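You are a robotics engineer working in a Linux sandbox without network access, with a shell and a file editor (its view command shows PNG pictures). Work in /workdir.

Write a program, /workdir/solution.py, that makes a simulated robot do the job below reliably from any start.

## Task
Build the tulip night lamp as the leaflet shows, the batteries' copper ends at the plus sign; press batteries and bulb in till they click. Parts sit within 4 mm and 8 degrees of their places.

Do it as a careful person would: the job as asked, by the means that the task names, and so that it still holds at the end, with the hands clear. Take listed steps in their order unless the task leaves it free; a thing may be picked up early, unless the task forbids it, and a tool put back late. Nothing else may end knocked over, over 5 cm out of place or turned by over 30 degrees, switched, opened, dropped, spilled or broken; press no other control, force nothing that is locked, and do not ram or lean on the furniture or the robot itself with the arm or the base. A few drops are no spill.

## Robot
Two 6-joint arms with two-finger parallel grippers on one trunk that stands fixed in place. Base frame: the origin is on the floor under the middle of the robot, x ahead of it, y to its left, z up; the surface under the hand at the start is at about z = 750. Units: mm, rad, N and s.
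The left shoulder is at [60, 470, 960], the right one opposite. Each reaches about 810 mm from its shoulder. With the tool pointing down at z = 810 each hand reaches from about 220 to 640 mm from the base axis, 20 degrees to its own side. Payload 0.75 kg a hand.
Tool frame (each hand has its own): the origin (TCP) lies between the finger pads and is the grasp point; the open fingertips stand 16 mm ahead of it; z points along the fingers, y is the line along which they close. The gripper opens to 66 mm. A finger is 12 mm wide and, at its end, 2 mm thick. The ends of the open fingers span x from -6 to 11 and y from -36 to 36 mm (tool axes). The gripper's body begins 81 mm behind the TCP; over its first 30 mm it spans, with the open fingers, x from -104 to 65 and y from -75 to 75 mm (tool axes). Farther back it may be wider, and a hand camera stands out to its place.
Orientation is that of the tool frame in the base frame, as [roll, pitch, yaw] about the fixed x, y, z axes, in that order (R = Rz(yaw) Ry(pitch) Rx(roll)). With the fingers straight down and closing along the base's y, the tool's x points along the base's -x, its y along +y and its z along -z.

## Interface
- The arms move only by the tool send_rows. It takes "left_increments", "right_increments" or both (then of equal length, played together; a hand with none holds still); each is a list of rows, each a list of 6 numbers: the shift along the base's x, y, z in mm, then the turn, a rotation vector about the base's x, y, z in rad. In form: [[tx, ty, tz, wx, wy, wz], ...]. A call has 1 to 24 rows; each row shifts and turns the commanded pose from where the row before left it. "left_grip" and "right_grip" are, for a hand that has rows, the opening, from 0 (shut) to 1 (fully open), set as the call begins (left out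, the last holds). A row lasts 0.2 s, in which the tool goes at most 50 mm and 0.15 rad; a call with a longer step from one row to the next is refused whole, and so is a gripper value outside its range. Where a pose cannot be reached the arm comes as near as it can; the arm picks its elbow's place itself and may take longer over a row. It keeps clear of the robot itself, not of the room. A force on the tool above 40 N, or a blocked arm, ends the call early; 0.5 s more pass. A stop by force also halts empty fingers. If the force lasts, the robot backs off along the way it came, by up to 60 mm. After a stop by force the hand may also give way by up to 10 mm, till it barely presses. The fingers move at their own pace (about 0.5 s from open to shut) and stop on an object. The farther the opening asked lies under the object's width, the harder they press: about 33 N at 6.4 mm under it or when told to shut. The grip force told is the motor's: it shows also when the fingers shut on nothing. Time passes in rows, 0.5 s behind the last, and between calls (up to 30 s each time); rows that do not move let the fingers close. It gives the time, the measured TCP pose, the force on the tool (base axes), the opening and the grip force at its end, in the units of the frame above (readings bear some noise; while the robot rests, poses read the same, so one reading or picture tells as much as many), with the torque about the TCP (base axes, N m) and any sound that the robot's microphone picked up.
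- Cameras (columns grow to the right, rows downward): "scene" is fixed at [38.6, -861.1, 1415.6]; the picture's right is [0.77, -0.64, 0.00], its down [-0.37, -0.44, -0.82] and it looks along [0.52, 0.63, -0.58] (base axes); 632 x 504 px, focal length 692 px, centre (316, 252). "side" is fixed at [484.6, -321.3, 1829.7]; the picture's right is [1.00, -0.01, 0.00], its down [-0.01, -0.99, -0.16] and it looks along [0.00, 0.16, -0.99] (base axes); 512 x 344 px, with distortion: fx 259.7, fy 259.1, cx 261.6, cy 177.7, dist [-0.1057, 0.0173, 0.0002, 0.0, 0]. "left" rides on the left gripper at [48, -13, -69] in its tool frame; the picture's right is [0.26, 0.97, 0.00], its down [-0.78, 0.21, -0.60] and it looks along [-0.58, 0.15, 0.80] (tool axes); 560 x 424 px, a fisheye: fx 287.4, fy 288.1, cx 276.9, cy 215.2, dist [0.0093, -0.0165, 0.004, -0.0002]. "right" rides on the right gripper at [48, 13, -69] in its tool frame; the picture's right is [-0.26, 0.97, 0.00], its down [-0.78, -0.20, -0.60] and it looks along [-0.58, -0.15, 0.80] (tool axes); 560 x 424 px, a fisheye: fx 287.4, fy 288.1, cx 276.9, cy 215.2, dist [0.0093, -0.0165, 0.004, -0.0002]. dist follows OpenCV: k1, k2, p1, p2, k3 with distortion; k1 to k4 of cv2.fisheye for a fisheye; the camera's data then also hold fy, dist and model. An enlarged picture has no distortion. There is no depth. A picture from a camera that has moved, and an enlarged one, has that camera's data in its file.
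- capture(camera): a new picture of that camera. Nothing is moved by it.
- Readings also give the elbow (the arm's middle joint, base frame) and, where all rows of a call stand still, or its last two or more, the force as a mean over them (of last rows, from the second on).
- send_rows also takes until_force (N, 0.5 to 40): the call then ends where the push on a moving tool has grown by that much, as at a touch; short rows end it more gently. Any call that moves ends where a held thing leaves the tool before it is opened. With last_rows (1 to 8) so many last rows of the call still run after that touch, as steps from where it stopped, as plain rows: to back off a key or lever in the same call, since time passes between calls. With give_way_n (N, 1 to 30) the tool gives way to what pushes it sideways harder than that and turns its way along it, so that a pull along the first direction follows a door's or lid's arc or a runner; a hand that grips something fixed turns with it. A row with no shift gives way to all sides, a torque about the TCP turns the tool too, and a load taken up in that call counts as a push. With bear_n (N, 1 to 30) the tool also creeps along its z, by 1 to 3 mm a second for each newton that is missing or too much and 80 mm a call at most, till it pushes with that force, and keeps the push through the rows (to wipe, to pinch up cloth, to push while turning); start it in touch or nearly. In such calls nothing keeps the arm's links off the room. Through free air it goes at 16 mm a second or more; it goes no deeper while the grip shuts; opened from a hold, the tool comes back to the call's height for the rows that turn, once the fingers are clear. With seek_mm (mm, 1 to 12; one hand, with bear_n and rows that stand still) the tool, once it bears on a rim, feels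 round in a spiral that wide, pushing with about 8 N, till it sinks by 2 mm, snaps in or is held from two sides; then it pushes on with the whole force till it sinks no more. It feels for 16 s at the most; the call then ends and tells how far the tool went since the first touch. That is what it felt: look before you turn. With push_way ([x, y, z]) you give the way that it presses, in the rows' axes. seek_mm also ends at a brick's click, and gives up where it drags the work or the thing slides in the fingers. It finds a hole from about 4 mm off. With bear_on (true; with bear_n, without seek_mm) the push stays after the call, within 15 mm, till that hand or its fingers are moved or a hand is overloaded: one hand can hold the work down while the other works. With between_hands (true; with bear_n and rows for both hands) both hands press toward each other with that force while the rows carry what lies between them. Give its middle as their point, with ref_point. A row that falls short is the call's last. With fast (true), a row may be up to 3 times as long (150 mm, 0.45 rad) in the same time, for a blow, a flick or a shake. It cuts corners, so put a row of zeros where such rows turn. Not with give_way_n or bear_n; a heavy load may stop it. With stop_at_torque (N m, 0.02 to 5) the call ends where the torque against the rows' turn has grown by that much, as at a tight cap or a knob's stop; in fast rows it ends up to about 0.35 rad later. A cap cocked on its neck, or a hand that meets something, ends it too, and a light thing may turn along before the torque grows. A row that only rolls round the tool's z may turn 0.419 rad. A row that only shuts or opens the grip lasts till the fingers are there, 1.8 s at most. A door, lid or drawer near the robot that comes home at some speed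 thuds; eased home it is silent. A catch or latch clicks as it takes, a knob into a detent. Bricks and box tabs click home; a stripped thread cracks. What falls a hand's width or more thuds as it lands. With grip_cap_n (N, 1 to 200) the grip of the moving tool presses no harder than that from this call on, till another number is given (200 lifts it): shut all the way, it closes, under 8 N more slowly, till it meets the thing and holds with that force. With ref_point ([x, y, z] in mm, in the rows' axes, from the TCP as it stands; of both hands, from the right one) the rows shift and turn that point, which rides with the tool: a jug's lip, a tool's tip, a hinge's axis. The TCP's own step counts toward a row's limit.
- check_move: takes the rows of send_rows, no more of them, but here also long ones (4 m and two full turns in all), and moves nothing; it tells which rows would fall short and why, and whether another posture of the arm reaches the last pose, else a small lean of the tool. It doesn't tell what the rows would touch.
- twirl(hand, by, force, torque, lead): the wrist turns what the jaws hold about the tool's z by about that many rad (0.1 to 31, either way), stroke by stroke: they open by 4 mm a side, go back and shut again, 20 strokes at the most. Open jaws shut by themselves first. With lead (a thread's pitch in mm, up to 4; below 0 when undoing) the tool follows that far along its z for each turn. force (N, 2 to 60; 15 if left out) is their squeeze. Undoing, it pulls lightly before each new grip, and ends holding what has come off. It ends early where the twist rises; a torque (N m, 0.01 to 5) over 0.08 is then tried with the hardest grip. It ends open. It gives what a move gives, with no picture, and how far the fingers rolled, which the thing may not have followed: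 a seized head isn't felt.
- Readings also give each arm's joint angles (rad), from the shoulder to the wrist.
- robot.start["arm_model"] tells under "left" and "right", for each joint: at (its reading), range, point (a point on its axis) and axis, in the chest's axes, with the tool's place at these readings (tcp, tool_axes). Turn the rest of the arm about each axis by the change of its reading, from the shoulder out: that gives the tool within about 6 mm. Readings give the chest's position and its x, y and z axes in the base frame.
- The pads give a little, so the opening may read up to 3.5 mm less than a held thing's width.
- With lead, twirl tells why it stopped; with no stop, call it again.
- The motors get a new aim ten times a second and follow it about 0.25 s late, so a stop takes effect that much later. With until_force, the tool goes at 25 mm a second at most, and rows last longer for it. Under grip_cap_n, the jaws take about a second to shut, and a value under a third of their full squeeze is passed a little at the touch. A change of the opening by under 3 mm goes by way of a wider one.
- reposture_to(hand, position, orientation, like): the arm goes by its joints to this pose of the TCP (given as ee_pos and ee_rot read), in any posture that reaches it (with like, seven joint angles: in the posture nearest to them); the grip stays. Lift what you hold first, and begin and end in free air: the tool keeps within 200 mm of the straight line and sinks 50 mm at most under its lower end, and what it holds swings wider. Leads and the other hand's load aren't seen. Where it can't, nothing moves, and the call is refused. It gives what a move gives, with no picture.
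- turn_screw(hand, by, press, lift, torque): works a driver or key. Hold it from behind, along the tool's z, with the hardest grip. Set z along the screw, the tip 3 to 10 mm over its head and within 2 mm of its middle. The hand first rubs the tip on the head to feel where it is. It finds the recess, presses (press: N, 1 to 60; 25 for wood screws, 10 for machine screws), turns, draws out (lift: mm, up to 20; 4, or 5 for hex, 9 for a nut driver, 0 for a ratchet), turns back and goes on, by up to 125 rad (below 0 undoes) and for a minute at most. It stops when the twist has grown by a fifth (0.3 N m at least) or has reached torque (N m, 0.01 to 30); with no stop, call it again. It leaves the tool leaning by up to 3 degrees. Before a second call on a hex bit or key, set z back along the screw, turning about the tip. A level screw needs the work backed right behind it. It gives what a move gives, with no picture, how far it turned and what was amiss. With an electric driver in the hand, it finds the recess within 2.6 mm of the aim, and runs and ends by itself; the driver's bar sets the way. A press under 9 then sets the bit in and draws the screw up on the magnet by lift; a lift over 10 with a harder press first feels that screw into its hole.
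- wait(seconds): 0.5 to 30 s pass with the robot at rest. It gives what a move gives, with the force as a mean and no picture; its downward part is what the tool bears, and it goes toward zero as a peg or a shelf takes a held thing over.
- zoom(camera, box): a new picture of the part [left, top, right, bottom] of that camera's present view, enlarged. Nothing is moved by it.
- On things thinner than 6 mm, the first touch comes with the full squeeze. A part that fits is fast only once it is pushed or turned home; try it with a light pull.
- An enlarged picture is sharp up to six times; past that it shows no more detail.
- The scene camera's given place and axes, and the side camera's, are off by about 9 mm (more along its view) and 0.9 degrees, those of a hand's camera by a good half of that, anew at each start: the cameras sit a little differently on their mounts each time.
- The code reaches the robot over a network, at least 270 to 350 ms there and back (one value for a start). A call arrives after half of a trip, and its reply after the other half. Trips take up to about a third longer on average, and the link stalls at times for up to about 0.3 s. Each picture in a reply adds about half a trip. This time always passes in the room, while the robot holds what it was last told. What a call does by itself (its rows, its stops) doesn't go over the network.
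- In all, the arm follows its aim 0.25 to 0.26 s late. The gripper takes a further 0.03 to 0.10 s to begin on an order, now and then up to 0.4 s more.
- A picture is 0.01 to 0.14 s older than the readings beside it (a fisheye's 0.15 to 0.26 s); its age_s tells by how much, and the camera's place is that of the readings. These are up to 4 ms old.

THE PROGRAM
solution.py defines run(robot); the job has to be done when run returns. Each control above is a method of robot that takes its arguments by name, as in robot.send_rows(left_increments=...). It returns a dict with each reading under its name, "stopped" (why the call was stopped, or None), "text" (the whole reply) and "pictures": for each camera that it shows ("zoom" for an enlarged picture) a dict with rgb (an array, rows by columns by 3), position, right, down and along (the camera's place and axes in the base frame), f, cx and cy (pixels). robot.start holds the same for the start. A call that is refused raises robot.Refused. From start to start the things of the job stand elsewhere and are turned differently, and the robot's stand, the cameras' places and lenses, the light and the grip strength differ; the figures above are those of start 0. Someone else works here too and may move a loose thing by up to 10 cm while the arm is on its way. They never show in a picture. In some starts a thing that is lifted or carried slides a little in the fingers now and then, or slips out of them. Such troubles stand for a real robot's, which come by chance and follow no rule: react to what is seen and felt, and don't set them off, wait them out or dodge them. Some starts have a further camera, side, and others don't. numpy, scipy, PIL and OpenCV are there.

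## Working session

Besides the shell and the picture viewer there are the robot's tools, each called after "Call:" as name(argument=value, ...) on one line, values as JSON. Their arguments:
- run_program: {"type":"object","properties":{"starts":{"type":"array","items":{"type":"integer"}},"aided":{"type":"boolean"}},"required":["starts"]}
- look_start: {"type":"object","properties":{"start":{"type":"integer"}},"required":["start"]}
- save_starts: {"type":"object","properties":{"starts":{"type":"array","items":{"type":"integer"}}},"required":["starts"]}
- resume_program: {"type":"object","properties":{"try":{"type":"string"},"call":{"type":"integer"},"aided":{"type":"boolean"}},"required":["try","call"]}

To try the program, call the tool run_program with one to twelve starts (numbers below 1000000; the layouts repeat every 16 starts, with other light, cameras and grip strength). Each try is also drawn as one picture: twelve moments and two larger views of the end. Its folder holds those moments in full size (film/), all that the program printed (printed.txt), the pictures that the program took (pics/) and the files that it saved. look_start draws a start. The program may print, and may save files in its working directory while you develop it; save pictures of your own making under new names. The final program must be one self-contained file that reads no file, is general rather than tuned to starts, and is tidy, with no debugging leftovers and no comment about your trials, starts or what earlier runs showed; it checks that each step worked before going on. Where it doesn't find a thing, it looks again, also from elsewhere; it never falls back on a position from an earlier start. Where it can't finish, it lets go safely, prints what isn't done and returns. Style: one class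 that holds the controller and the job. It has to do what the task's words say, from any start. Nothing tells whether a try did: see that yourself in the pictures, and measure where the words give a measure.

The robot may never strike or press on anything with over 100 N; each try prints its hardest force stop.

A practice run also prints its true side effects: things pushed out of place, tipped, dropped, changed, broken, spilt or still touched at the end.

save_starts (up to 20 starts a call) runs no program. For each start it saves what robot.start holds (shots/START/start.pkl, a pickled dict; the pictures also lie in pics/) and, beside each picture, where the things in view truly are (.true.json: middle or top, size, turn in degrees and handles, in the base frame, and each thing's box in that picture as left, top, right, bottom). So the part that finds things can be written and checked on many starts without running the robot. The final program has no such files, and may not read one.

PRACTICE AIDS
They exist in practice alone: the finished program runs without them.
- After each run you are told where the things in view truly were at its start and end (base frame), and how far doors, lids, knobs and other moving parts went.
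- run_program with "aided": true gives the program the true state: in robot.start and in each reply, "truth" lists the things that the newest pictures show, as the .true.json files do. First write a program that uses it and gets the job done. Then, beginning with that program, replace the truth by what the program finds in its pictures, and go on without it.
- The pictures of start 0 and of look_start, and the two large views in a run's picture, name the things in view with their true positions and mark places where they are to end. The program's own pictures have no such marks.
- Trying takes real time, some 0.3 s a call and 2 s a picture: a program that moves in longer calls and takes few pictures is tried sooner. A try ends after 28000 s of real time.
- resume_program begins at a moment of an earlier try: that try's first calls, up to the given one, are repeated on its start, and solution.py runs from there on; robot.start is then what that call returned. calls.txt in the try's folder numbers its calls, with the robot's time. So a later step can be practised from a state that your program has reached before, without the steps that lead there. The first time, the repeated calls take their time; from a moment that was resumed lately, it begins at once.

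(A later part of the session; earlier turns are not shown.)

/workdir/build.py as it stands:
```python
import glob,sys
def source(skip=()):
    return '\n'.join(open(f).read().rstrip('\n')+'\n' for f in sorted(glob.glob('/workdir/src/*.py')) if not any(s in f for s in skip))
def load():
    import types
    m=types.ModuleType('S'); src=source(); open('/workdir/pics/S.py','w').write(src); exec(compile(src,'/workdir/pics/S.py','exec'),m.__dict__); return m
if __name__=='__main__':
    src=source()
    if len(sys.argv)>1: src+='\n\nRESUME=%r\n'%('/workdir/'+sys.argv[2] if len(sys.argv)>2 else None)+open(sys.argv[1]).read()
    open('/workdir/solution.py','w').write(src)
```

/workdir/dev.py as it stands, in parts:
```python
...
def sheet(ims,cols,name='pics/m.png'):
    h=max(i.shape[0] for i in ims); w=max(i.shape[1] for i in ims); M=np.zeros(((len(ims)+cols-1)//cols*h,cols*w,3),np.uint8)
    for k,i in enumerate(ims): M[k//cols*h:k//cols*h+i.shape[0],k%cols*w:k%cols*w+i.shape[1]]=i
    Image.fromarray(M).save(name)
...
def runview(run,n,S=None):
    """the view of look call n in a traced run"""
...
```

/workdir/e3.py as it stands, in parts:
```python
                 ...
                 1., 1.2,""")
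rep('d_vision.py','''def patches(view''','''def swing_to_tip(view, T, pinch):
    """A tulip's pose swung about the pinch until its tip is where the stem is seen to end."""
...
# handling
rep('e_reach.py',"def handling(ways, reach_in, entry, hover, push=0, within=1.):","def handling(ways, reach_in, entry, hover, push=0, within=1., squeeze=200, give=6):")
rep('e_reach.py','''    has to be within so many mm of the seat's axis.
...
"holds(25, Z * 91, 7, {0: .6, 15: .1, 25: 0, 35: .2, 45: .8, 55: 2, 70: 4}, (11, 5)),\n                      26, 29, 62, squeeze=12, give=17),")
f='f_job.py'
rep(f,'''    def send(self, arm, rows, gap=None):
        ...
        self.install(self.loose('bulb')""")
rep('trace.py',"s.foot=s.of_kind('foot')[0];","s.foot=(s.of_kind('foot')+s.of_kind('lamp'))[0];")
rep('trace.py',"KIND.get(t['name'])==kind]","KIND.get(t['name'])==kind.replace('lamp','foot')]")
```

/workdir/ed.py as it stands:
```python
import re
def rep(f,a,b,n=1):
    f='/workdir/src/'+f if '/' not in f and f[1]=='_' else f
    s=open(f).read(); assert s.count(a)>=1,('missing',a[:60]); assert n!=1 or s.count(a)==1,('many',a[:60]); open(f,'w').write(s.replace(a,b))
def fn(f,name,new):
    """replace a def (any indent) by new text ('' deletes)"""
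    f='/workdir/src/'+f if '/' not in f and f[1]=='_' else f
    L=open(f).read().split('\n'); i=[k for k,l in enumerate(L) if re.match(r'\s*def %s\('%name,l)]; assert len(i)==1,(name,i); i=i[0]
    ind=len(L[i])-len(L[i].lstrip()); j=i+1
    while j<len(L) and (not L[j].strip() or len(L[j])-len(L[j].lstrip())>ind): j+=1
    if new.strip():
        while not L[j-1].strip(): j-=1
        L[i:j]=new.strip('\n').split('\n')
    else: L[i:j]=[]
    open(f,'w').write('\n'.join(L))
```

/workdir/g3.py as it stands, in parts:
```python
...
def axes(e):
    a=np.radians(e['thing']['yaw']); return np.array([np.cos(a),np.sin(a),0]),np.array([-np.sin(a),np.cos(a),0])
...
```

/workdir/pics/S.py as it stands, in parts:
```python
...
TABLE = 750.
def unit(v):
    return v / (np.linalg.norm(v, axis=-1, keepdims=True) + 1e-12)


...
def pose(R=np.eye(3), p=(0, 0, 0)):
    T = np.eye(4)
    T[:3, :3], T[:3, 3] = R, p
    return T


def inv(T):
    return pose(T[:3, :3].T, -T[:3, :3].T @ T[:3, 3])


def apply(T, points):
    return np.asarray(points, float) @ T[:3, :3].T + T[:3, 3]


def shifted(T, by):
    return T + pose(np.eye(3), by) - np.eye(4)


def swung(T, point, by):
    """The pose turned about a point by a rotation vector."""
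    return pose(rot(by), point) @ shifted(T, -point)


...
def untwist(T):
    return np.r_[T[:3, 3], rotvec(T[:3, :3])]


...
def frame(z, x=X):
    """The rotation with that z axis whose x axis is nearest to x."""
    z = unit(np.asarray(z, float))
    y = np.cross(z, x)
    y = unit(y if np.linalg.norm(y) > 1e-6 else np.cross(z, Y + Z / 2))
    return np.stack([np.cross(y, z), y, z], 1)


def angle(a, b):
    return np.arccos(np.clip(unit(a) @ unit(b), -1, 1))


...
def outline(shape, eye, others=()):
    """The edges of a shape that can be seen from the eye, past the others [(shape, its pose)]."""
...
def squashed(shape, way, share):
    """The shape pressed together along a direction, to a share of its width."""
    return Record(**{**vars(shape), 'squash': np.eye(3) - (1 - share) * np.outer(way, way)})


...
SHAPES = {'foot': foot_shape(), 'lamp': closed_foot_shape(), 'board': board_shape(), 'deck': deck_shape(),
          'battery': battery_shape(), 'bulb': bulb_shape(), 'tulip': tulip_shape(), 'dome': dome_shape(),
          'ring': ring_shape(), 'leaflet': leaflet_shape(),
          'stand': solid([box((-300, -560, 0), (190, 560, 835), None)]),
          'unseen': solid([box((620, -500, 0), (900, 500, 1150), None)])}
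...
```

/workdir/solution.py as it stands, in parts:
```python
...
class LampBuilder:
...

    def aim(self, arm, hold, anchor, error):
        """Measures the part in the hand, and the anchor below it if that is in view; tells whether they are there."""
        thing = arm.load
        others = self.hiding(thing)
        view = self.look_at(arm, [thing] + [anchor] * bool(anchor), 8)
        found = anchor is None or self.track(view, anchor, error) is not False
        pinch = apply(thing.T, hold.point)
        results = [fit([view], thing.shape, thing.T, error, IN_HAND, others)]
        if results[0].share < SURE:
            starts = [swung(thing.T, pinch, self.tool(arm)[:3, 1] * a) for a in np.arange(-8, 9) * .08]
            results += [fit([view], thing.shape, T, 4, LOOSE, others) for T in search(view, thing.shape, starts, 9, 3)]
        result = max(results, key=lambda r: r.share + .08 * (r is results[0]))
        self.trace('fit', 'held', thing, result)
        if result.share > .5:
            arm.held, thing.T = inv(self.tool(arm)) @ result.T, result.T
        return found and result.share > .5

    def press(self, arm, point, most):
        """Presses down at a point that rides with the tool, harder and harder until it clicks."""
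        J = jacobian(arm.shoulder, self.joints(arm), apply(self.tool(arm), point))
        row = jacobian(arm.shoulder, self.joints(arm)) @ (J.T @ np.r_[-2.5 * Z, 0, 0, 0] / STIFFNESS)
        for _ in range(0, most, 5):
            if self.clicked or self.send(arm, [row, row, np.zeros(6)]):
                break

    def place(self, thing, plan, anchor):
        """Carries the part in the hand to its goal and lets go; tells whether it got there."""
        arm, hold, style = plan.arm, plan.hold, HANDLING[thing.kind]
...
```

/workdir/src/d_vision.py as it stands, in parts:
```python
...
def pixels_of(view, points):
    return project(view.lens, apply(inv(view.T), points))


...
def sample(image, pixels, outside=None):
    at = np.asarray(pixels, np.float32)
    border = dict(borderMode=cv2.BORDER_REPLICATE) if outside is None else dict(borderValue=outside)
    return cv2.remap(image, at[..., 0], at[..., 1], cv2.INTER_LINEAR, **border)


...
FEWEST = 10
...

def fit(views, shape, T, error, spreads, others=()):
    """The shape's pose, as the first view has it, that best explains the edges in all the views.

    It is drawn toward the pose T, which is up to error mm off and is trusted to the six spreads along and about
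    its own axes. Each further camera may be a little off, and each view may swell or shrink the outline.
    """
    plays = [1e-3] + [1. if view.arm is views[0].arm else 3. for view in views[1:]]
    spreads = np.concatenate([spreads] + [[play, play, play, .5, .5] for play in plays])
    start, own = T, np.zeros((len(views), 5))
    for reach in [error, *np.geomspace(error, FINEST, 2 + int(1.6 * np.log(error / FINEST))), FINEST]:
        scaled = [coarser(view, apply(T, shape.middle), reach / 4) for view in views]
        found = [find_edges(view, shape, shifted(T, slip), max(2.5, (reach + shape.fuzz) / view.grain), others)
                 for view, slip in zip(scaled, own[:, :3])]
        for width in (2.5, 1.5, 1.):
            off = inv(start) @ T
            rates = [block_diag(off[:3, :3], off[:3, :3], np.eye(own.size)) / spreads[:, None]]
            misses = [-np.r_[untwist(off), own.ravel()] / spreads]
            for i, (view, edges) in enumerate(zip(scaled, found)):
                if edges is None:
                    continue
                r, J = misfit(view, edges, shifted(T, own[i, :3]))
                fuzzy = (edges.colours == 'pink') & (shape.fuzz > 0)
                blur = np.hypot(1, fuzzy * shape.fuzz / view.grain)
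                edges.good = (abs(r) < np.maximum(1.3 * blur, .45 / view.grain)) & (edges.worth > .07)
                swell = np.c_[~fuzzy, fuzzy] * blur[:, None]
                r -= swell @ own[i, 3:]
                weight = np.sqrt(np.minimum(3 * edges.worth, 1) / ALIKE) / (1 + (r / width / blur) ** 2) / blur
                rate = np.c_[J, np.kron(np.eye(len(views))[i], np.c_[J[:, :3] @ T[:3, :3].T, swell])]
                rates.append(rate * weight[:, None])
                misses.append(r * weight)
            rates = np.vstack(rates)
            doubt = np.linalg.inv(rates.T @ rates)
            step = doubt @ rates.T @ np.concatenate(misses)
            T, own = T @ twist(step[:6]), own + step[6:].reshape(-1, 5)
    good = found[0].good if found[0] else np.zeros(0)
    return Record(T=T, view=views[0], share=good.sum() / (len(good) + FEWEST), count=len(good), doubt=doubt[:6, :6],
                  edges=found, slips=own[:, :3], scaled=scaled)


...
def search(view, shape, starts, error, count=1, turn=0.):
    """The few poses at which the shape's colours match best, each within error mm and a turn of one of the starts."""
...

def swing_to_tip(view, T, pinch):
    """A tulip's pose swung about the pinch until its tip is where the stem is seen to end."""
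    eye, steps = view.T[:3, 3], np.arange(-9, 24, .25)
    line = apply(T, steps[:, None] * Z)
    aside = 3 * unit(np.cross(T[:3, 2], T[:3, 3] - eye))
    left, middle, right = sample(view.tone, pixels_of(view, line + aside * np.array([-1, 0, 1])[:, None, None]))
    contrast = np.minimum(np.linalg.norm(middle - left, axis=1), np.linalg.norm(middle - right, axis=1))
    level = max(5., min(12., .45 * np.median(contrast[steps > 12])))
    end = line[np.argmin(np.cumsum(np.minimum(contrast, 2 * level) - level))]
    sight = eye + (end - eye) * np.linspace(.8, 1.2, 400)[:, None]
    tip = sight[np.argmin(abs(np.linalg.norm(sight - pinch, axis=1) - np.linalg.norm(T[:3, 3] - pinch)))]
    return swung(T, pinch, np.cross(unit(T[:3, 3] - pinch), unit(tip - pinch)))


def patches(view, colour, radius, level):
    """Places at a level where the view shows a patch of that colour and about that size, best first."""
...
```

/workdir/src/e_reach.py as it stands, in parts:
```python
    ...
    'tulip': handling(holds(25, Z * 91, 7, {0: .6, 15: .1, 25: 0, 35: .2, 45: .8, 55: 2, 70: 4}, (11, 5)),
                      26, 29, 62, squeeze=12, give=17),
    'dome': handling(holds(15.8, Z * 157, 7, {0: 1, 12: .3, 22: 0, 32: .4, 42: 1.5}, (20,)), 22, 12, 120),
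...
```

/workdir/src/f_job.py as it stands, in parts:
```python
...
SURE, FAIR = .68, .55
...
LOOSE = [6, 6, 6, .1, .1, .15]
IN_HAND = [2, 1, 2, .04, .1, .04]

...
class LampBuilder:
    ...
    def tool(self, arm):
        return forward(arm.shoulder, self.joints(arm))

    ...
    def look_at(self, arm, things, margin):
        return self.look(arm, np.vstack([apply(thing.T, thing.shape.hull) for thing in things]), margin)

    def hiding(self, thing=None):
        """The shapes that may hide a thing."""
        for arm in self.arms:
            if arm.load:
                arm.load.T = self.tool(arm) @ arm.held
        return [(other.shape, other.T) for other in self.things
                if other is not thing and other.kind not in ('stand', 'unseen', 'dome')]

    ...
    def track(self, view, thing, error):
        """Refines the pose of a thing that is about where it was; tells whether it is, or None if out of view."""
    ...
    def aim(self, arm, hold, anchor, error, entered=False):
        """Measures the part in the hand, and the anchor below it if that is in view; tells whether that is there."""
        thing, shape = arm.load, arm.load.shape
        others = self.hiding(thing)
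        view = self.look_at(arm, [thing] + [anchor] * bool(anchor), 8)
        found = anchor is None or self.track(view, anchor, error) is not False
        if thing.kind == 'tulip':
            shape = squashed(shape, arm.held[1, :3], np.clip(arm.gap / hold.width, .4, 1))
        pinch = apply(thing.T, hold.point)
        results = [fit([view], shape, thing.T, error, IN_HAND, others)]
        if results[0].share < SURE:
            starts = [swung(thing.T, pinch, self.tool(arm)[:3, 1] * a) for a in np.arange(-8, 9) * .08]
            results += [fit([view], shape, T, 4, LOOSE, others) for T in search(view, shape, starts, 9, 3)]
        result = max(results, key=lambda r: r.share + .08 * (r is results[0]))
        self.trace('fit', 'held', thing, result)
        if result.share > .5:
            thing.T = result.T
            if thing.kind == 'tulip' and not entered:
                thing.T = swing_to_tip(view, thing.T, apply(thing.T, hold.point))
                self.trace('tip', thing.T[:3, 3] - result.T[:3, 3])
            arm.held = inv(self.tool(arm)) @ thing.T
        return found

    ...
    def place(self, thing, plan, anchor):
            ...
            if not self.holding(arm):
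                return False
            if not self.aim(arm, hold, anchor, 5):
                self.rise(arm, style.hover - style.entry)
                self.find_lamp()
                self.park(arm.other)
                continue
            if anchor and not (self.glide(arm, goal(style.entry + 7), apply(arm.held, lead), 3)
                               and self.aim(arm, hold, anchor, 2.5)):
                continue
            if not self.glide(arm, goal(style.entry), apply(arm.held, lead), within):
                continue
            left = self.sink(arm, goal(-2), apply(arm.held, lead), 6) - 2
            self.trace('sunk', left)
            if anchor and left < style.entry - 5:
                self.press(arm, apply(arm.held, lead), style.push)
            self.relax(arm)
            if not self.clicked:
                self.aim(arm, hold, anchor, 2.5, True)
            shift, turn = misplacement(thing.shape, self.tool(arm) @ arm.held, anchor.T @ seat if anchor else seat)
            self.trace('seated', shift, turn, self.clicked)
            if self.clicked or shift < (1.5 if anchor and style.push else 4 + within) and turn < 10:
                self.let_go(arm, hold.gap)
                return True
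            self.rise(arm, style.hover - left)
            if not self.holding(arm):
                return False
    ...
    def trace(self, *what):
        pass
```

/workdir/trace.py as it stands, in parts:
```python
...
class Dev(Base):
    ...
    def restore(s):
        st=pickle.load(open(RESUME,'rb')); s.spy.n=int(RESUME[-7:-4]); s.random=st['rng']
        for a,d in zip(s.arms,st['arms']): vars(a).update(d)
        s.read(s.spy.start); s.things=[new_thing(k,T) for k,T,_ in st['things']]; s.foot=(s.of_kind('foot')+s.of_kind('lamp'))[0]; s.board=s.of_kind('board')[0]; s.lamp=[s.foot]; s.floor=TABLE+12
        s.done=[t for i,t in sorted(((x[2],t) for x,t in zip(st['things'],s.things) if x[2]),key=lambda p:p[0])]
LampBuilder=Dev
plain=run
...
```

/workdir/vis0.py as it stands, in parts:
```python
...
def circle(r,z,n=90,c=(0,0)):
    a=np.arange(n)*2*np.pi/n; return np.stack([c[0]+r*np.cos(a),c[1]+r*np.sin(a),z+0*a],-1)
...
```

View /workdir/pics/m.png

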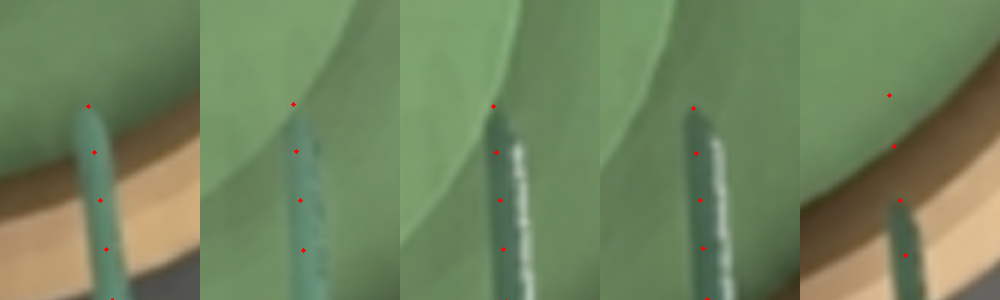

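```bash
cd /workdir && cat > e4.py <<'E'
from ed import *
fn('d_vision.py','swing_to_tip','''
def swing_to_tip(view, T, pinch):
    """A tulip's pose swung about the pinch until its tip is where the stem is seen to end."""
    eye, steps = view.T[:3, 3], np.arange(-9, 30, .25)
    line = apply(T, steps[:, None] * Z)
    aside = 3 * unit(np.cross(T[:3, 2], T[:3, 3] - eye))
    tones = sample(view.tone, pixels_of(view, line + aside * np.array([-1, 0, 1])[:, None, None]))
    left, middle, right = np.linalg.norm(tones - np.median(tones[1, steps > 14], 0), axis=2)
    contrast = np.minimum(left, right) - middle
    level = np.clip(.2 * np.median(contrast[steps > 14]), 2, 4)
    end = line[np.argmin(np.cumsum(np.clip(contrast, 0, 2.5 * level) - level))]
    sight = eye + (end - eye) * np.linspace(.8, 1.2, 400)[:, None]
    tip = sight[np.argmin(abs(np.linalg.norm(sight - pinch, axis=1) - np.linalg.norm(T[:3, 3] - pinch)))]
    return swung(T, pinch, np.cross(unit(T[:3, 3] - pinch), unit(tip - pinch)))
''')
rep('d_vision.py','''    good = found[0].good if found[0] else np.zeros(0)
    return Record(T=T, view=views[0], share=good.sum() / (len(good) + FEWEST), count=len(good), doubt=doubt[:6, :6],
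                  edges=found, slips=own[:, :3], scaled=scaled)''','''    good, colours = (found[0].good, found[0].colours) if found[0] else np.zeros((2, 0))
    shares = [good[colours == colour].sum() / ((colours == colour).sum() + FEWEST) for colour in set(colours)]
    return Record(T=T, view=views[0], share=good.sum() / (len(good) + FEWEST), even=np.mean(shares or [0]),
                  count=len(good), doubt=doubt[:6, :6], edges=found, slips=own[:, :3], scaled=scaled)''')
rep('f_job.py','''        results = [fit([view], shape, thing.T, error, IN_HAND, others)]
        if results[0].share < SURE:
''','''        results = [fit([view], shape, shifted(thing.T, Z * slide), error, IN_HAND, others) for slide in (0, -5, 5)]
        if max(result.share for result in results) < SURE:
''')
rep('f_job.py',"key=lambda r: r.share + .08 * (r is results[0]))","key=lambda r: r.share + r.even + .12 * (r is results[0]))")
E
python3 e4.py; cat > b10.py <<'E'
from dev import *
ims=[]
for n in (197,199,207,217,227):
    v=runview('016_start11',n); held=v.rec['held'][0][1]; T=v.tool@held
    sh=squashed(SHAPES['tulip'],held[1,:3],.42)
    t=[t for t in v.rec['truth'] if 'chenille' in t['name']]; t=min(t,key=lambda t:np.linalg.norm(t['centre']-v.tool[:3,3]))
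    rs=[fit([v],sh,shifted(T,Z*({197:0,199:0,207:5,217:5,227:5}[n]+s)),5,IN_HAND,[]) for s in (0,-5,5)]
    print([('%.2f %.2f'%(r.share,r.even),(apply(r.T,sh.middle)-t['centre'])[2].round(1)) for r in rs])
    r=max(rs,key=lambda r:r.share+r.even+.12*(r is rs[0])); P=swing_to_tip(v,r.T,apply(r.T,Z*91))
    print(n,r.share,P[:3,3]-r.T[:3,3],np.degrees(angle(P[:3,2],Z)),t['tilt'],apply(P,sh.middle)-t['centre'],apply(inv(v.tool)@P,Z*0))
    uv=pixels_of(v,apply(P,np.array([Z*z for z in (0,5,10,15,20)]))); c=uv[2]; z=6
    im=cv2.warpAffine((255*(v.tone/255).clip(0,1)**.7).astype(np.uint8),np.array([[z,0,100-c[0]*z],[0,z,200-c[1]*z]]),(200,300),flags=cv2.INTER_CUBIC)
    for p in uv: cv2.circle(im,tuple(int(x) for x in (p-c)*z+(100,200)),2,(255,0,0),-1)
    ims.append(im)
sheet(ims,5)
import re
for run in ('015_start11','015_start4','015_start7','015_start2'):
  for l in open(f'runs/{run}/log.txt'):
    if 'fit held' in l:
        n=int(l[1:4].split()[0]); k=l.split('held ')[1].split()[0]; v=runview(run,n); T=v.tool@v.rec['held'][0][1]
        others=[(SHAPES[kk],P) for kk,P in v.rec['things'] if kk in('foot',)]
        rs=[fit([v],SHAPES[k],shifted(T,Z*s),5,IN_HAND,others) for s in (0,-5,5)]
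        i=np.argmax([r.share+r.even+.12*(r is rs[0]) for r in rs])
        if i or rs[0].share<.7: print(run,n,k,i,[('%.2f %.2f'%(r.share,r.even),(r.T[:3,3]-T[:3,3]).round(1)) for r in rs],l.split('vs')[1].strip())
E
OMP_NUM_THREADS=1 python3 b10.py
```

```text
[('0.86 0.84', -1.0), ('0.80 0.78', -3.7), ('0.83 0.76', 2.8)]
197 0.8571428571428571 [3.18 0.26 0.18] 4.499140929563773 5 [-5.69 -3.23 -0.93] [37.   -1.34 87.19]
[('0.78 0.75', -4.9), ('0.62 0.52', -10.8), ('0.82 0.80', -0.6)]
199 0.782051282051282 [ 3.8   0.27 -0.07] 1.9307171290241085 4 [-2.3  -1.16 -4.97] [32.63  2.12 87.61]
[('0.84 0.82', -1.2), ('0.78 0.76', -4.9), ('0.85 0.81', 1.5)]
207 0.8362068965517241 [1.12 1.82 0.06] 4.751887758660093 5 [-6.34 -0.16 -1.21] [32.85  2.06 82.9 ]
[('0.81 0.80', -1.6), ('0.78 0.76', -5.2), ('0.85 0.82', 1.0)]
217 0.8111587982832618 [-2.44 -3.91  0.04] 5.141546246693039 6 [-7.78 -2.72 -1.59] [39.32  3.09 79.95]
[('0.73 0.69', -6.7), ('0.61 0.47', -12.7), ('0.75 0.70', -2.1)]
227 0.734375 [-4.15 -1.    0.35] 6.322661159131275 10 [-12.89  -3.57  -6.56] [32.09 -0.85 82.81]
015_start4 121 battery 0 [('0.66 0.58', array([-0.3, -0.1,  0.6])), ('0.59 0.51', array([ 0.4, -0.1, -5.2])), ('0.56 0.49', array([-1. , -0.2,  2.6]))] [10.9  3.6  0.4]
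015_start4 183 battery 0 [('0.57 0.55', array([-0.1,  0.4,  0.4])), ('0.56 0.56', array([-1.5,  0.1, -1. ])), ('0.46 0.46', array([1.1, 0.2, 3.1]))] [10.3  3.4 -1.1]
015_start4 186 battery 0 [('0.50 0.51', array([ 0.1,  0.2, -0.1])), ('0.48 0.51', array([-1.5, -0.2, -1.9])), ('0.49 0.50', array([1.6, 0.4, 1.6]))] [11.2  3.4 -1.4]
015_start2 129 battery 0 [('0.69 0.59', array([0.2, 0.5, 1. ])), ('0.48 0.43', array([ 0.5,  0.3, -4.8])), ('0.64 0.54', array([0.2, 0.9, 2. ]))] [-5.9  1.   1.2]
015_start2 219 battery 0 [('0.62 0.60', array([ 0.2, -0.5, -0.7])), ('0.63 0.61', array([-0. , -0.9, -1.6])), ('0.53 0.54', array([1.2, 2.1, 2.7]))] [-7.4 -4.2 -7.4]
015_start2 269 battery 0 [('0.70 0.59', array([-0.3,  0.2,  0.9])), ('0.38 0.32', array([ 0. , -0.1, -3.8])), ('0.71 0.60', array([-0.4, -0.5,  1.6]))] [-7.4 -0.2  0.3]
015_start2 272 battery 0 [('0.67 0.56', array([-0.1, -0. ,  0.2])), ('0.60 0.51', array([ 0.2,  1.1, -1.4])), ('0.64 0.54', array([-0.2, -1.1,  1.5]))] [-7.9  0.   0.5]
015_start2 328 bulb 0 [('0.62 0.53', array([ 0.1,  0.2, -0. ])), ('0.36 0.30', array([-0.1, -0.4, -4.3])), ('0.58 0.51', array([0.2, 1.1, 3.3]))] [-6.   0.6  1. ]
```

View /workdir/pics/m.png

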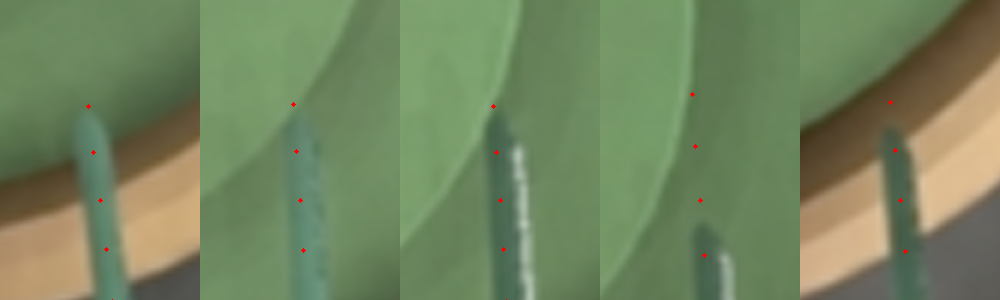

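```bash
cd /workdir && cat > e5.py <<'E'
from ed import *
f='d_vision.py'
rep(f,"def fit(views, shape, T, error, spreads, others=()):","def fit(views, shape, T, error, spreads, others=(), pivot=np.eye(4)):")
rep(f,'''    its own axes. Each further camera may be a little off, and each view may swell or shrink the outline.
''','''    the axes of a pivot in its own frame. Each further camera may be a little off, and each view may swell or
    shrink the outline.
''')
rep(f,'''    start, own = T, np.zeros((len(views), 5))
''','''    start, own = T, np.zeros((len(views), 5))
    trust = block_diag(pivot[:3, :3].T, pivot[:3, :3].T, np.eye(own.size))
    trust[:3, 3:6] = np.cross(pivot[:3, 3], pivot[:3, :3].T)
    trust /= spreads[:, None]
''')
rep(f,'''            rates = [block_diag(off[:3, :3], off[:3, :3], np.eye(own.size)) / spreads[:, None]]
            misses = [-np.r_[untwist(off), own.ravel()] / spreads]
''','''            rates = [trust @ block_diag(off[:3, :3], off[:3, :3], np.eye(own.size))]
            misses = [-np.r_[untwist(inv(pivot) @ off @ pivot), own.ravel()] / spreads]
''')
rep('f_job.py','''        pinch = apply(thing.T, hold.point)
        results = [fit([view], shape, shifted(thing.T, Z * slide), error, IN_HAND, others) for slide in (0, -5, 5)]
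''','''        pinch, pivot = apply(thing.T, hold.point), pose(frame(hold.T[:3, 2] - Z, hold.T[:3, 0]), hold.point)
        results = [fit([view], shape, shifted(thing.T, Z * slide), error, IN_HAND, others, pivot) for slide in (0, -5, 5)]
''')
rep('f_job.py',"IN_HAND = [2, 1, 2, .04, .1, .04]","IN_HAND = [1.3, .8, 4, .04, .1, .04]")
rep('f_job.py',"pose(frame(hold.T[:3, 2] - Z, hold.T[:3, 0]), hold.point)","pose(frame(hold.T[:3, 2] - thing.T[2, :3], hold.T[:3, 0]), hold.point)")
E
python3 e5.py; cat > b10.py <<'E'
from dev import *
for n in (197,199,207,217,227):
    v=runview('016_start11',n); held=v.rec['held'][0][1]; T=v.tool@held
    sh=squashed(SHAPES['tulip'],held[1,:3],.42); H=inv(held); pivot=pose(frame(H[:3,2]-T[2,:3],H[:3,0]),Z*91)
    t=[t for t in v.rec['truth'] if 'chenille' in t['name']]; t=min(t,key=lambda t:np.linalg.norm(t['centre']-v.tool[:3,3]))
    rs=[fit([v],sh,shifted(T,Z*({197:0,199:0,207:5,217:5,227:5}[n]+s)),5,IN_HAND,[],pivot) for s in (0,-5,5)]
    print([('%.2f %.2f'%(r.share,r.even),(apply(r.T,sh.middle)-t['centre'])[2].round(1)) for r in rs])
    r=max(rs,key=lambda r:r.share+r.even+.12*(r is rs[0])); P=swing_to_tip(v,r.T,apply(r.T,Z*91))
    print(n,r.share,P[:3,3]-r.T[:3,3],np.degrees(angle(P[:3,2],Z)),t['tilt'],apply(P,sh.middle)-t['centre'],apply(inv(v.tool)@P,Z*0))
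    T=r.T; view=v
    eye, steps = view.T[:3, 3], np.arange(-9, 30, 1.)
    line = apply(T, steps[:, None] * Z)
    aside = 3 * unit(np.cross(T[:3, 2], T[:3, 3] - eye))
    tones = sample(view.tone, pixels_of(view, line + aside * np.array([-1, 0, 1])[:, None, None]))
    left, middle, right = np.linalg.norm(tones - np.median(tones[1, steps > 14], 0), axis=2)
    print(' A',np.linalg.norm(tones[[0,2]]-tones[1],axis=2).min(0).round().astype(int)); print(' B',(np.minimum(left,right)-middle).round().astype(int))
    print(' C',np.linalg.norm(tones[[0,2]].mean(0)-tones[1],axis=1).round().astype(int))
E
OMP_NUM_THREADS=1 python3 b10.py
```

```text
[('0.94 0.90', -1.0), ('0.94 0.90', -0.9), ('0.84 0.83', -1.1)]
197 0.9365079365079365 [-0.88 -0.07 -0.07] 4.708424985086694 5 [-5.75 -3.25 -1.06] [36.92 -1.36 87.35]
 A [  4   4   3   3   2   3   5   9  15  33  37  43  52  66  64  61  70  68  57  85  92  94  98 107 109  77  64  69  68  66  66  70  69  64  59  56  56  56  56]
 B [  0   0   2   2   1   0  -2  -4  15  31  37  42  52  66  63  55  70  68  57  82  87  86  89  99 101  68  63  69  61  57  56  58  58  57  56  55  55  54  55]
 C [  5   5   5   8  10  10  10   8  29  47  53  59  62  66  72  55  55  59  68 101 113 115 115 119 118  93  53  42  69  72  70  71  69  65  62  58  58  57  57]
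[('0.89 0.85', -0.8), ('0.65 0.55', -10.1), ('0.89 0.85', -0.8)]
199 0.8869565217391304 [0.8  0.05 0.04] 3.807614554884361 4 [-5.61 -1.58 -0.74] [31.45  2.47 83.41]
 A [ 5  4  1  3  2  2  6 14  6 12 15 17 18 18 19 20 19 19 19 20 21 22 23 23 22 21 22 22 22 27 32 42 51 58 73 67 84 88 87]
 B [ 2  2  1 -1  0  2  3  3 -2  1  2  4  9 13 13 11 14 13 14 15 17 19 22 22 21 19 18 18 21 27 31 37 46 58 71 64 82 86 86]
 C [16 21 23 22 20 16 12  2 16 20 22 21 19 18 21 20 21 21 21 21 22 23 24 24 26 26 27 29 35 45 53 62 66 66 72 70 64 65 65]
[('0.91 0.87', -1.0), ('0.91 0.87', -1.0), ('0.89 0.85', -1.0)]
207 0.9141630901287554 [-0.53 -0.87 -0.05] 4.97382661732197 5 [-6.57 -0.54 -1.02] [32.97  2.23 82.63]
 A [ 4  2  3  4  8 10  6  2 26 42 45 45 44 45 45 43 43 35 37 36 33 33 33 31 32 39 37 31 28 22 18 13 20 34 31 23 18 16 23]
 B [-43 -41 -41 -41 -42 -43 -30   0  24  30  30  30  31  31  34  39  41  34  34  33  31  31  31  31  32  39  37  31  24  18  12  10  19  32  29  21  14   8  13]
 C [21 21 23 23 26 27 14 18 43 60 63 63 61 63 63 60 47 38 40 39 38 38 38 36 36 39 38 35 34 32 30 25 18 15 21 26 29 34 36]
[('0.92 0.88', -1.4), ('0.91 0.87', -1.4), ('0.91 0.87', -1.5)]
217 0.9181034482758621 [-2.38 -3.77 -0.16] 4.905454304653333 6 [-7.12 -1.67 -1.5 ] [36.08  2.38 81.4 ]
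 A [15 15 12  8 11 13 10  4  8 27 32 33 33 30 28 29 31 31 30 32 33 34 31 27 22 15 12 13 26 34 30 22 16 14 16 30 53 53 52]
 B [13 13 11  8 10 12  9  0  8 22 26 27 26 26 26 27 26 27 28 31 30 29 25 18 15 12  9 12 26 33 30 22 15 11 15 29 51 51 51]
 C [31 29 26 24 26 24 15  4 15 34 37 37 38 36 33 33 35 34 34 34 34 35 36 36 32 27 24 20 15 16 21 25 28 30 38 46 45 48 61]
[('0.70 0.56', -6.3), ('0.63 0.47', -11.8), ('0.73 0.69', -1.9)]
227 0.7291666666666666 [-2.81 -0.68  0.32] 7.440232069646932 10 [-8.44 -2.34 -1.81] [32.56 -0.29 76.82]
 A [  3   6   6   3   4   8  13  17  18  19  32  26  33  31  32  36  22  22  27  33  47 111 123 125 144  41  33  30  27  25  23  22  21  21  20  18  17  17  17]
 B [ -7  -9 -11 -16 -21 -21 -20 -20   1   5  14   1  -8 -20  10  11  17  22  26  29  40 106 122 123 136  27  18  20  24  24  21  20  17  17  17  16  16  16  17]
 C [  2   1   3   7   9   7   5  18  26  21   6  45  48  31   3  39  71  81  86 104 124 159 163 161 150 117 114 111  93  37  25  24  22  21  20  18  17  17  17]
```

```bash
cd /workdir && cat > e6.py <<'E'
from ed import *
fn('d_vision.py','swing_to_tip','')
f='f_job.py'
fn(f,'aim','''
    def aim(self, arm, hold, anchor, error):
        """Measures the part in the hand, and the anchor below it if that is in view; tells whether that is there.

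        If the part's outline fits badly, it is sought as if it had slid or swung between the fingers.
        """
        thing, shape = arm.load, arm.load.shape
        others = self.hiding(thing)
        view = self.look_at(arm, [thing] + [anchor] * bool(anchor), 8)
        found = anchor is None or self.track(view, anchor, error) is not False
        if thing.kind == 'tulip':
            shape = squashed(shape, arm.held[1, :3], np.clip(arm.gap / hold.width, .4, 1))
        pinch, across = apply(thing.T, hold.point), self.tool(arm)[:3, 1]
        pivot = pose(frame(arm.held[2, :3] - thing.T[2, :3], arm.held[0, :3]), hold.point)
        results = [fit([view], shape, thing.T, error, IN_HAND, others, pivot)]
        if results[0].share < .85:
            starts = [shifted(swung(thing.T, pinch, across * a), Z * z) for a in (-.06, .06) for z in (-6, 0, 6)]
            results += [fit([view], shape, T, 5, IN_HAND, others, pivot) for T in starts]
        if max(result.share for result in results) < SURE:
            starts = search(view, shape, [swung(thing.T, pinch, across * a) for a in np.arange(-8, 9) * .08], 9, 3)
            results += [fit([view], shape, T, 4, LOOSE, others, pivot) for T in starts]
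        result = max(results, key=lambda r: r.share + r.even + .14 * (r is results[0]))
        self.trace('fit', 'held' if result is results[0] else 'slid', thing, result)
        if result.share > .5:
            arm.held, thing.T = inv(self.tool(arm)) @ result.T, result.T
        return found
''')
rep(f,"self.aim(arm, hold, anchor, 2.5, True)","self.aim(arm, hold, anchor, 2.5)")
rep('e_reach.py',"26, 29, 62, squeeze","26, 26, 62, squeeze")
rep('trace.py',"s.floor=TABLE+12\n","s.floor=TABLE+12\n        s.foot.kind,s.foot.shape='foot',SHAPES['foot']\n")
E
python3 e6.py; python3 build.py trace.py
```

```text
(no output)
```

Call:
resume_program(try="015_start11", call=180, aided=true)

```text
start 11: the program ran to its end; ended at 886 s after 198 calls; force stops 0; side effects: none; picture: runs/017_start11/film.png
truly, at the start (base frame, mm): wooden lamp foot middle [332.0, -251.0, 771.0], turned -3.0 degrees; green moss deck middle [321.0, -408.0, 770.0], turned 105.0 degrees; pink chenille tulip middle [377.0, 48.0, 810.0], turned -88.0 degrees; pink chenille tulip middle [379.0, -27.0, 810.0], turned -88.0 degrees; pink chenille tulip middle [382.0, -102.0, 810.0], turned -88.0 degrees; clear dome middle [425.0, -650.0, 842.0], turned -88.0 degrees; pink bow ring middle [452.0, -308.0, 757.0], turned -95.0 degrees; teal battery middle [513.0, -89.0, 757.0], turned 59.0 degrees; teal battery middle [464.0, -219.0, 757.0], turned -159.0 degrees; plug-in bulb middle [480.0, -156.0, 757.0], turned 36.0 degrees; tulip board middle [337.0, -28.0, 764.0], turned -88.0 degrees; green floral tape roll middle [510.0, 245.0, 756.0], turned -90.0 degrees; night lamp leaflet middle [686.0, -160.0, 926.0], turned -87.0 degrees; dome board middle [374.0,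 -544.0, 754.0], turned -98.0 degrees; pink pipe cleaner flower middle [608.0, 80.0, 769.0], turned -84.0 degrees; spare glue stick middle [475.0, 370.0, 753.0], turned -86.0 degrees
truly, at the end (base frame, mm): wooden lamp foot middle [331.0, -250.0, 771.0], turned -4.0 degrees; green moss deck middle [332.0, -249.0, 792.0], turned 117.0 degrees; pink chenille tulip middle [329.0, -228.0, 839.0], turned -71.0 degrees; pink chenille tulip middle [347.0, -256.0, 839.0], turned -75.0 degrees; pink chenille tulip middle [315.0, -256.0, 839.0], turned -107.0 degrees; clear dome middle [331.0, -251.0, 869.0], turned -24.0 degrees; pink bow ring middle [447.0, -305.0, 757.0], turned -97.0 degrees; plug-in bulb middle [332.0, -249.0, 814.0], turned 28.0 degrees; dome board middle [374.0, -544.0, 754.0], turned -98.0 degrees; night lamp leaflet middle [686.0, -160.0, 926.0], turned -87.0 degrees; tulip board middle [337.0, -28.0, 764.0], turned -88.0 degrees; lilac pipe cleaner middle [761.0, -348.0, 759.0]; lilac pipe cleaner middle [762.0, -352.0, 763.0]; lilac pipe cleaner middle [762.0, -364.0, 778.0]; lilac pipe cleaner middle [762.0, -361.0, 768.0]; lilac pipe cleaner middle [764.0, -344.0, 754.0]
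truly, parts that move: glue gun trigger turns from 0 (shut) to 22 (open) degrees: -0 at the start, -0 to -0 on the way, -0 at the end; glue gun switch turns from -12 (shut) to 12 (open) degrees: 12 at the start, 12 to 12 on the way, 12 at the end
          ^^^^^^^^^^^^^^^^^^^^^^^^^^^^
Exception: dev abort
```

```bash
cd /workdir; awk '/install tulip/{c++} c==1' runs/017_start11/log.txt | cut -c1-150; echo ...; awk '/install tulip/{c++} c>=2' runs/017_start11/log.txt | grep -v ' mv ' | cut -c1-150
```

```text
[180 0s] === install tulip
[182 442s] fit find tulip 0.92 moved [ 3.9 -0.3 -0.5 -0.8 -0.4 -0. ] vs [-5.  -2.3 -0. ]
[184 449s] fit track tulip 0.88 moved [-4.6  1.  -0.1  0.7  3.3 -0. ] vs [-6.6 -1.9 -0.1]
[184 449s] plan tulip [367.8  46.  757.4] right cost 0.1 final lean 25 gap 36
[185 454s]     mv r [ 44.2  49.4 -29.1   6.2  14.6 -31.5] -> [373.4  42.6 895. ] F [0.8 1.2 2.6] gap 35.6
[186 454s] fit track tulip 0.85 moved [-0.5  0.   0.1  0.1  0.2 -0. ] vs [-6.9 -1.9 -0.1]
[187 458s]     mv r [ 0.7  1.7 -5.3  1.6  2.1  0.9] -> [374.8  44.3 890.2] F [1.  2.3 1.8] gap 35.6
[188 459s]     mv r [-1.9  0.7 -5.4  0.   0.   0. ] -> [372.8  44.5 885.2] F [1.3 0.9 2.8] gap 35.6
[189 461s]     mv r [-0.7  1.  -3.4  0.   0.   0. ] -> [371.9  45.2 880.1] F [ 0.7 -0.2  2.7] gap 35.6
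[190 462s]     mv r [ 0.2  0.3 -8.1  0.   0.   0. ] -> [372.5  46.3 873.7] F [1.7 2.3 2.4] gap 35.6
[191 464s]     mv r [-0.4 -0.8 -8.9  0.   0.   0. ] -> [371.7  45.8 864. ] F [1.3 3.1 2.8] gap 35.6
[192 465s]     mv r [ 0.4 -0.2 -8.2  0.   0.   0. ] -> [372.   46.5 855.8] F [0.8 3.1 2.1] gap 35.6
[193 469s]     mv r [0. 0. 0. 0. 0. 0.] -> [371.3  46.4 854.9] F [0.  0.8 5.1] gap 15.4
[194 471s]     mv r [ 2.6  3.9 69.1  1.8 -1.3  0.2] -> [371.3  45.  893.8] F [-0.6 -0.7 -4.8] gap 14.6
[194 471s] picked True
[195 477s]     mv r [ -45.1 -280.8   11.     0.5   -1.5   13.9] -> [ 326.7 -229.1  966.9] F [0.5 0.4 3.6] gap 14.6
[196 478s]     mv r [ -45.1 -280.8   11.     0.5   -1.5   13.9] -> [ 324.3 -225.9  943.1] F [ 1.1 -0.1  2.5] gap 14.6
[197 478s] fit track deck 0.85 moved [ 0.2 -0.2 -0.2 -0.1 -0.   0.1] vs [-7.4 -1.5  1.2]
[197 478s] fit held tulip 0.90 moved [ 0.8  1.8  1.   0.8 -0.6 -0.6] vs [-7.3 -2.7 -0.7]
[198 483s]     mv r [  3.4  -7.  -19.4  -4.9  -1.5  -0.4] -> [ 328.1 -231.8  923.1] F [ 0.1 -0.1  2.9] gap 14.6
[199 484s]     mv r [-1.3  0.9 -4.9  0.   0.   0. ] -> [ 327.1 -231.1  918.2] F [1.  0.1 2.7] gap 14.6
[200 484s] fit track deck 0.78 moved [-0.  -0.1 -0.1 -0.1 -0.   0.2] vs [-7.4 -1.5  1.1]
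[200 484s] fit held tulip 0.93 moved [ 1.3  1.9 -0.4  1.  -0.8 -0.4] vs [-6.8 -2.  -1.2]
[201 487s]     mv r [-1.9 -1.1 -9.   0.   0.   0. ] -> [ 324.7 -232.   909.7] F [1.4 0.9 3.4] gap 14.6
[202 488s]     mv r [ 0.4 -0.3 -5.8  0.   0.   0. ] -> [ 324.6 -231.6  904.6] F [1.1 0.6 3.6] gap 14.6
[203 490s]     mv r [ 0.4 -0.8 -5.9  0.   0.   0. ] -> [ 324.4 -232.1  898.1] F [0.5 1.1 3.3] gap 14.6
[204 491s]     mv r [ 0.8 -0.4 -5.8  0.   0.   0. ] -> [ 325.1 -232.7  892.2] F [1.6 1.3 3.4] gap 14.6
[205 492s]     mv r [-0.   0.  -5.7  0.   0.   0. ] -> [ 325.6 -232.3  886.6] F [0.1 2.  3.1] gap 14.6
[206 494s]     mv r [-0.6 -0.4 -5.7  0.   0.   0. ] -> [ 325.5 -231.5  883.3] F [0.4 0.6 7.9] gap 14.6
[207 495s]     mv r [-0.6 -0.6 -2.5  0.   0.   0. ] -> [ 327.  -230.9  883.4] F [ 1.2  1.5 10.7] gap 14.6
[207 495s] sunk 0.58
[208 496s]     mv r [ 2.1  3.6  5.   1.  -0.7 -0. ] -> [ 326.4 -229.7  883.3] F [0.5 0.1 3.5] gap 14.3
[209 496s] fit track deck 0.79 moved [-0.4  0.2  0.3 -0.1  0.   0.1] vs [-7.8 -1.3  1.4]
[209 496s] fit held tulip 0.87 moved [ 0.3 -0.8  0.2 -0.6 -0.2 -0.3] vs [-6.8  0.5 -0.8]
[209 496s] seated 2.94 2.62 False
[210 500s]     mv r [0. 0. 0. 0. 0. 0.] -> [ 326.3 -229.8  882.5] F [-0.5  0.2  1.5] gap 36.4
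[211 502s]     mv r [ 3.4  2.1 62.8  0.8 -1.4  0.1] -> [ 326.9 -232.9  930. ] F [-0.1 -0.4 -4.2] gap 36.4
[211 502s] placed True
[212 502s] fit track deck 0.82 moved [ 0.3 -0.7 -0.2 -0.1 -0.   0.1] vs [-7.5 -1.9  1.1]
[212 502s] fit track tulip 0.81 moved [ 1.3  0.5  1.7 -2.5 -3.   0. ] vs [-6.8 -1.1  0.4]
[212 502s] checked True 4.26 3.83
[214 507s] fit find tulip 0.89 moved [ 0.7  0.6  0.   0.1 -0.6  0. ] vs [-6.6 -0.6  0.4]
[216 513s] fit track tulip 0.91 moved [-1.6 -2.5 -1.  -1.8  1.4 -0.2] vs [-7.  -1.5 -0.7]
...
[216 513s] === install tulip
[218 519s] fit find tulip 0.88 moved [-1.1 -0.2 -1.2 -0.8  2.8  0. ] vs [-6.6 -2.2 -0.7]
[220 526s] fit track tulip 0.89 moved [-0.1  0.5  0.6  0.5  0.3 -0. ] vs [-6.5 -2.2 -0.1]
[220 526s] plan tulip [369.7 -29.3 757.5] right cost 0.1 final lean 25 gap 36
[222 531s] fit track tulip 0.84 moved [-0.1  0.4  0.1  0.1  0.1 -0. ] vs [-6.5 -1.8  0. ]
[229 546s] picked True
[232 554s] fit track deck 0.84 moved [-0.1  0.5 -0.  -0.   0.   0.2] vs [-7.5 -1.4  1.1]
[232 554s] fit held tulip 0.87 moved [ 0.3  1.  -0.   0.4 -0.2 -0.3] vs [-7.3 -2.7 -0.8]
[235 559s] fit track deck 0.83 moved [-0.3 -0.3  0.1 -0.  -0.   0.2] vs [-7.8 -1.7  1.2]
[235 559s] fit held tulip 0.88 moved [ 0.7  0.8 -0.1  0.4 -0.4 -0.2] vs [-8.2 -3.  -1.5]
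[243 571s] sunk 0.26
[245 573s] fit track deck 0.83 moved [ 0.1  0.2  0.   0.1 -0.   0. ] vs [-7.7 -1.5  1.2]
[245 573s] fit held tulip 0.91 moved [ 0.9 -1.7  0.1 -1.1 -0.6 -0.3] vs [-5.9 -0.2 -1.1]
[245 573s] seated 2.6 1.58 False
[247 578s] placed True
[248 578s] fit track deck 0.88 moved [-0.  -0.2  0.2  0.1  0.1  0.2] vs [-7.7 -1.7  1.4]
[248 578s] fit track tulip 0.92 moved [ 1.   0.1  2.  -3.3 -2.7  0. ] vs [-7.1 -2.   0.6]
[248 578s] checked True 4.06 4.42
[250 584s] fit find tulip 0.89 moved [-0.7 -1.7  0.2 -0.6  0.1 -0. ] vs [-7.7 -3.1  0.8]
[252 592s] fit track tulip 0.93 moved [ 0.4  0.1 -1.6 -0.5  0.4 -0.1] vs [-6.9 -2.5 -0.8]
[252 592s] === install tulip
[254 599s] fit find tulip 0.89 moved [-0.4 -0.5 -1.  -0.7  2.9  0. ] vs [-6.5 -2.5 -0.6]
[256 608s] fit track tulip 0.90 moved [-0.6  1.2  0.2  0.6  0.4 -0. ] vs [-6.8 -1.9 -0.4]
[256 608s] plan tulip [ 372.2 -103.9  757.2] right cost 0.1 final lean 15 gap 36
[258 613s] fit track tulip 0.87 moved [ 0.   0.2 -0.   0.  -0.  -0. ] vs [-6.8 -1.6 -0.4]
[265 628s] picked True
[268 636s] fit track deck 0.82 moved [ 0.5 -0.7 -0.1 -0.  -0.  -0.1] vs [-7.2 -2.4  1.3]
[268 636s] fit held tulip 0.92 moved [ 2.1  2.8  1.9  1.6 -1.3  0. ] vs [-6.7 -2.2 -0.1]
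[271 641s] fit track deck 0.80 moved [-0.   0.5 -0.2 -0.   0.1 -0. ] vs [-7.2 -1.9  1.1]
[271 641s] fit held tulip 0.90 moved [-0.1 -0.2  0.4  0.1  0.1  0. ] vs [-7.2 -1.6 -0.1]
[279 654s] sunk 0.48
[281 656s] fit track deck 0.78 moved [ 0.2  0.1 -0.1 -0.   0.   0. ] vs [-7.  -1.8  1. ]
[281 656s] fit held tulip 0.93 moved [-3.  -4.1  1.1 -2.4  1.8  0.1] vs [-6.6 -1.5  0.2]
[281 656s] seated 2.78 1.39 False
[283 662s] placed True
[284 662s] fit track deck 0.82 moved [-0.3 -0.8  0.5 -0.   0.1 -0.1] vs [-7.2 -2.5  1.5]
[284 662s] fit track tulip 0.93 moved [ 0.6 -1.1  1.6 -2.7  0.4  0. ] vs [-6.6 -2.2  0.2]
[284 662s] checked True 2.62 2.73
[284 662s] === install dome
[286 670s] fit find dome 0.96 moved [-0.4 -0.  -0.6  0.1  0.1 -0.1] vs [-8.9 -2.6  0.1]
[286 670s] plan dome [ 415.4 -652.8  758.1] right cost 0.0 final lean 22 gap 36
[288 676s] fit track dome 0.95 moved [0.8 0.5 0.6 0.1 0.1 0. ] vs [-8.  -2.3  0.7]
[296 691s] picked True
[299 702s] fit track lamp 0.56 moved [-0.3 -0.   0.1  0.   0.  -0. ] vs [-7.4 -2.6  0.7]
[299 702s] fit held dome 0.91 moved [ 0.8  0.1  0.1 -0.1 -0.3 -0. ] vs [-7.7 -2.1  1.2]
[301 705s] fit track lamp 0.27 moved [ 0.3 -0.1  0.1  0.   0.  -0. ] vs [-7.1 -2.7  0.8]
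[301 705s] fit held dome 0.92 moved [ 0.  -0.1 -0.  -0.  -0.  -0. ] vs [-6.7 -1.9  0.8]
[305 712s] sunk 1.62
[307 713s] fit track lamp 0.42 moved [-0.1  0.4  0.1  0.   0.  -0. ] vs [-7.5 -2.2  0.8]
[307 713s] fit held dome 0.92 moved [-5.  -2.8  0.1 -1.   1.8  0. ] vs [-6.9 -1.9  0.8]
[307 713s] seated 1.85 0.4 False
[309 718s] placed True
[310 718s] fit track lamp 0.19 moved [-0.3 -0.3 -0.1  0.   0.  -0. ] vs [-7.7 -2.9  0.6]
[310 718s] fit track dome 0.95 moved [-1.4 -1.2  1.1 -0.2  0.3  1. ] vs [-8.  -2.2  0.2]
[310 718s] checked True 1.52 0.33
[310 718s] === install ring
[312 726s] fit find ring 0.91 moved [ 5.8  0.4  0.9  0.7 -1.1  0.3] vs [-7.3 -0.8  2. ]
[314 733s] fit track ring 0.89 moved [-1.2 -1.   0.2 -0.  -0.2 -0.3] vs [-8.5 -1.8  2.2]
[314 733s] plan ring [ 448.5 -310.3  751. ] right cost 0.1 final lean -0 gap 39
[317 743s] fit track ring 0.95 moved [ 1.3 -0.1 -0.5  0.1  0.2  0.1] vs [-7.2 -1.9  1.7]
[324 758s] picked False
[326 762s] fit find ring 0.89 moved [-1.3  0.4  0.4  0.   0.1 -0.4] vs [-7.6 -1.6  2.1]
[328 768s] fit track ring 0.95 moved [-0.6 -1.1 -0.1 -0.1  0.1 -0. ] vs [-8.2 -2.7  2. ]
[328 768s] plan ring [ 447.8 -311.2  750.7] right cost 0.1 final lean -0 gap 39
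[330 773s] fit track ring 0.95 moved [ 0.7  0.5 -0.1  0.1 -0.  -0. ] vs [-7.5 -2.1  1.9]
[338 789s] picked False
[340 792s] fit find ring 0.91 moved [-0.9 -0.1 -0.4 -0.1  0.1 -1.6] vs [-8.3 -3.1  1.5]
[342 799s] fit track ring 0.87 moved [ 0.1  0.9  0.4  0.2 -0.2  0.1] vs [-8.3 -2.2  1.9]
[342 799s] plan ring [ 447.7 -309.8  750.6] right cost 0.1 final lean -0 gap 39
[344 805s] fit track ring 0.94 moved [ 0.9 -0.3  0.1 -0.   0.   0. ] vs [-7.4 -2.5  2. ]
[351 820s] picked False
[353 825s] fit find ring 0.86 moved [-1.9  0.9 -0.2  0.2  0.3 -1.5] vs [-8.2 -2.5  1.8]
[355 832s] fit track ring 0.93 moved [ 0.1  0.1 -0.2  0.1 -0.3  0.1] vs [-8.1 -2.4  1.5]
[355 832s] plan ring [ 446.8 -309.1  750.2] right cost 0.1 final lean -0 gap 39
[357 839s] fit track ring 0.93 moved [ 0.4  0.4  0.3 -0.2 -0.   0.1] vs [-7.7 -2.   1.9]
[365 855s] picked False
[367 859s] fit find ring 0.84 moved [-2.9 -1.4 -0.1 -0.1  0.2  0.5] vs [-8.6 -2.5  1.8]
[369 866s] fit track ring 0.89 moved [ 0.8  0.9  0.3 -0.1 -0.2  0.2] vs [-7.8 -1.6  2.1]
[369 866s] plan ring [ 445.2 -309.2  750.8] right cost 0.1 final lean -0 gap 39
[371 871s] fit track ring 0.95 moved [-0.  -0.5 -0.3 -0.  -0.   0. ] vs [-7.8 -2.1  1.9]
[378 885s] picked False
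Traceback (most recent call last):
  File "solution.py", line 1700, in run
    try: plain(robot)
         ~~~~~^^^^^^^
  File "solution.py", line 1601, in run
    builder.build()
    ~~~~~~~~~~~~~^^
  File "solution.py", line 1572, in build
    self.install(ring, dome, pose(p=Z * 143))
    ~~~~~~~~~~~~^^^^^^^^^^^^^^^^^^^^^^^^^^^^^
  File "solution.py", line 1679, in install
    return Base.install(s,t,*a)
           ~~~~~~~~~~~~^^^^^^^^
  File "solution.py", line 1514, in install
    self.find(thing)
    ~~~~~~~~~^^^^^^^
  File "solution.py", line 1682, in find
    if s.finds>MAXFINDS: raise Exception('dev abort')
                         ^^^^^^^^^^^^^^^^^^^^^^^^^^^^
Exception: dev abort
[378 885s] end cpu 72.991101408
```

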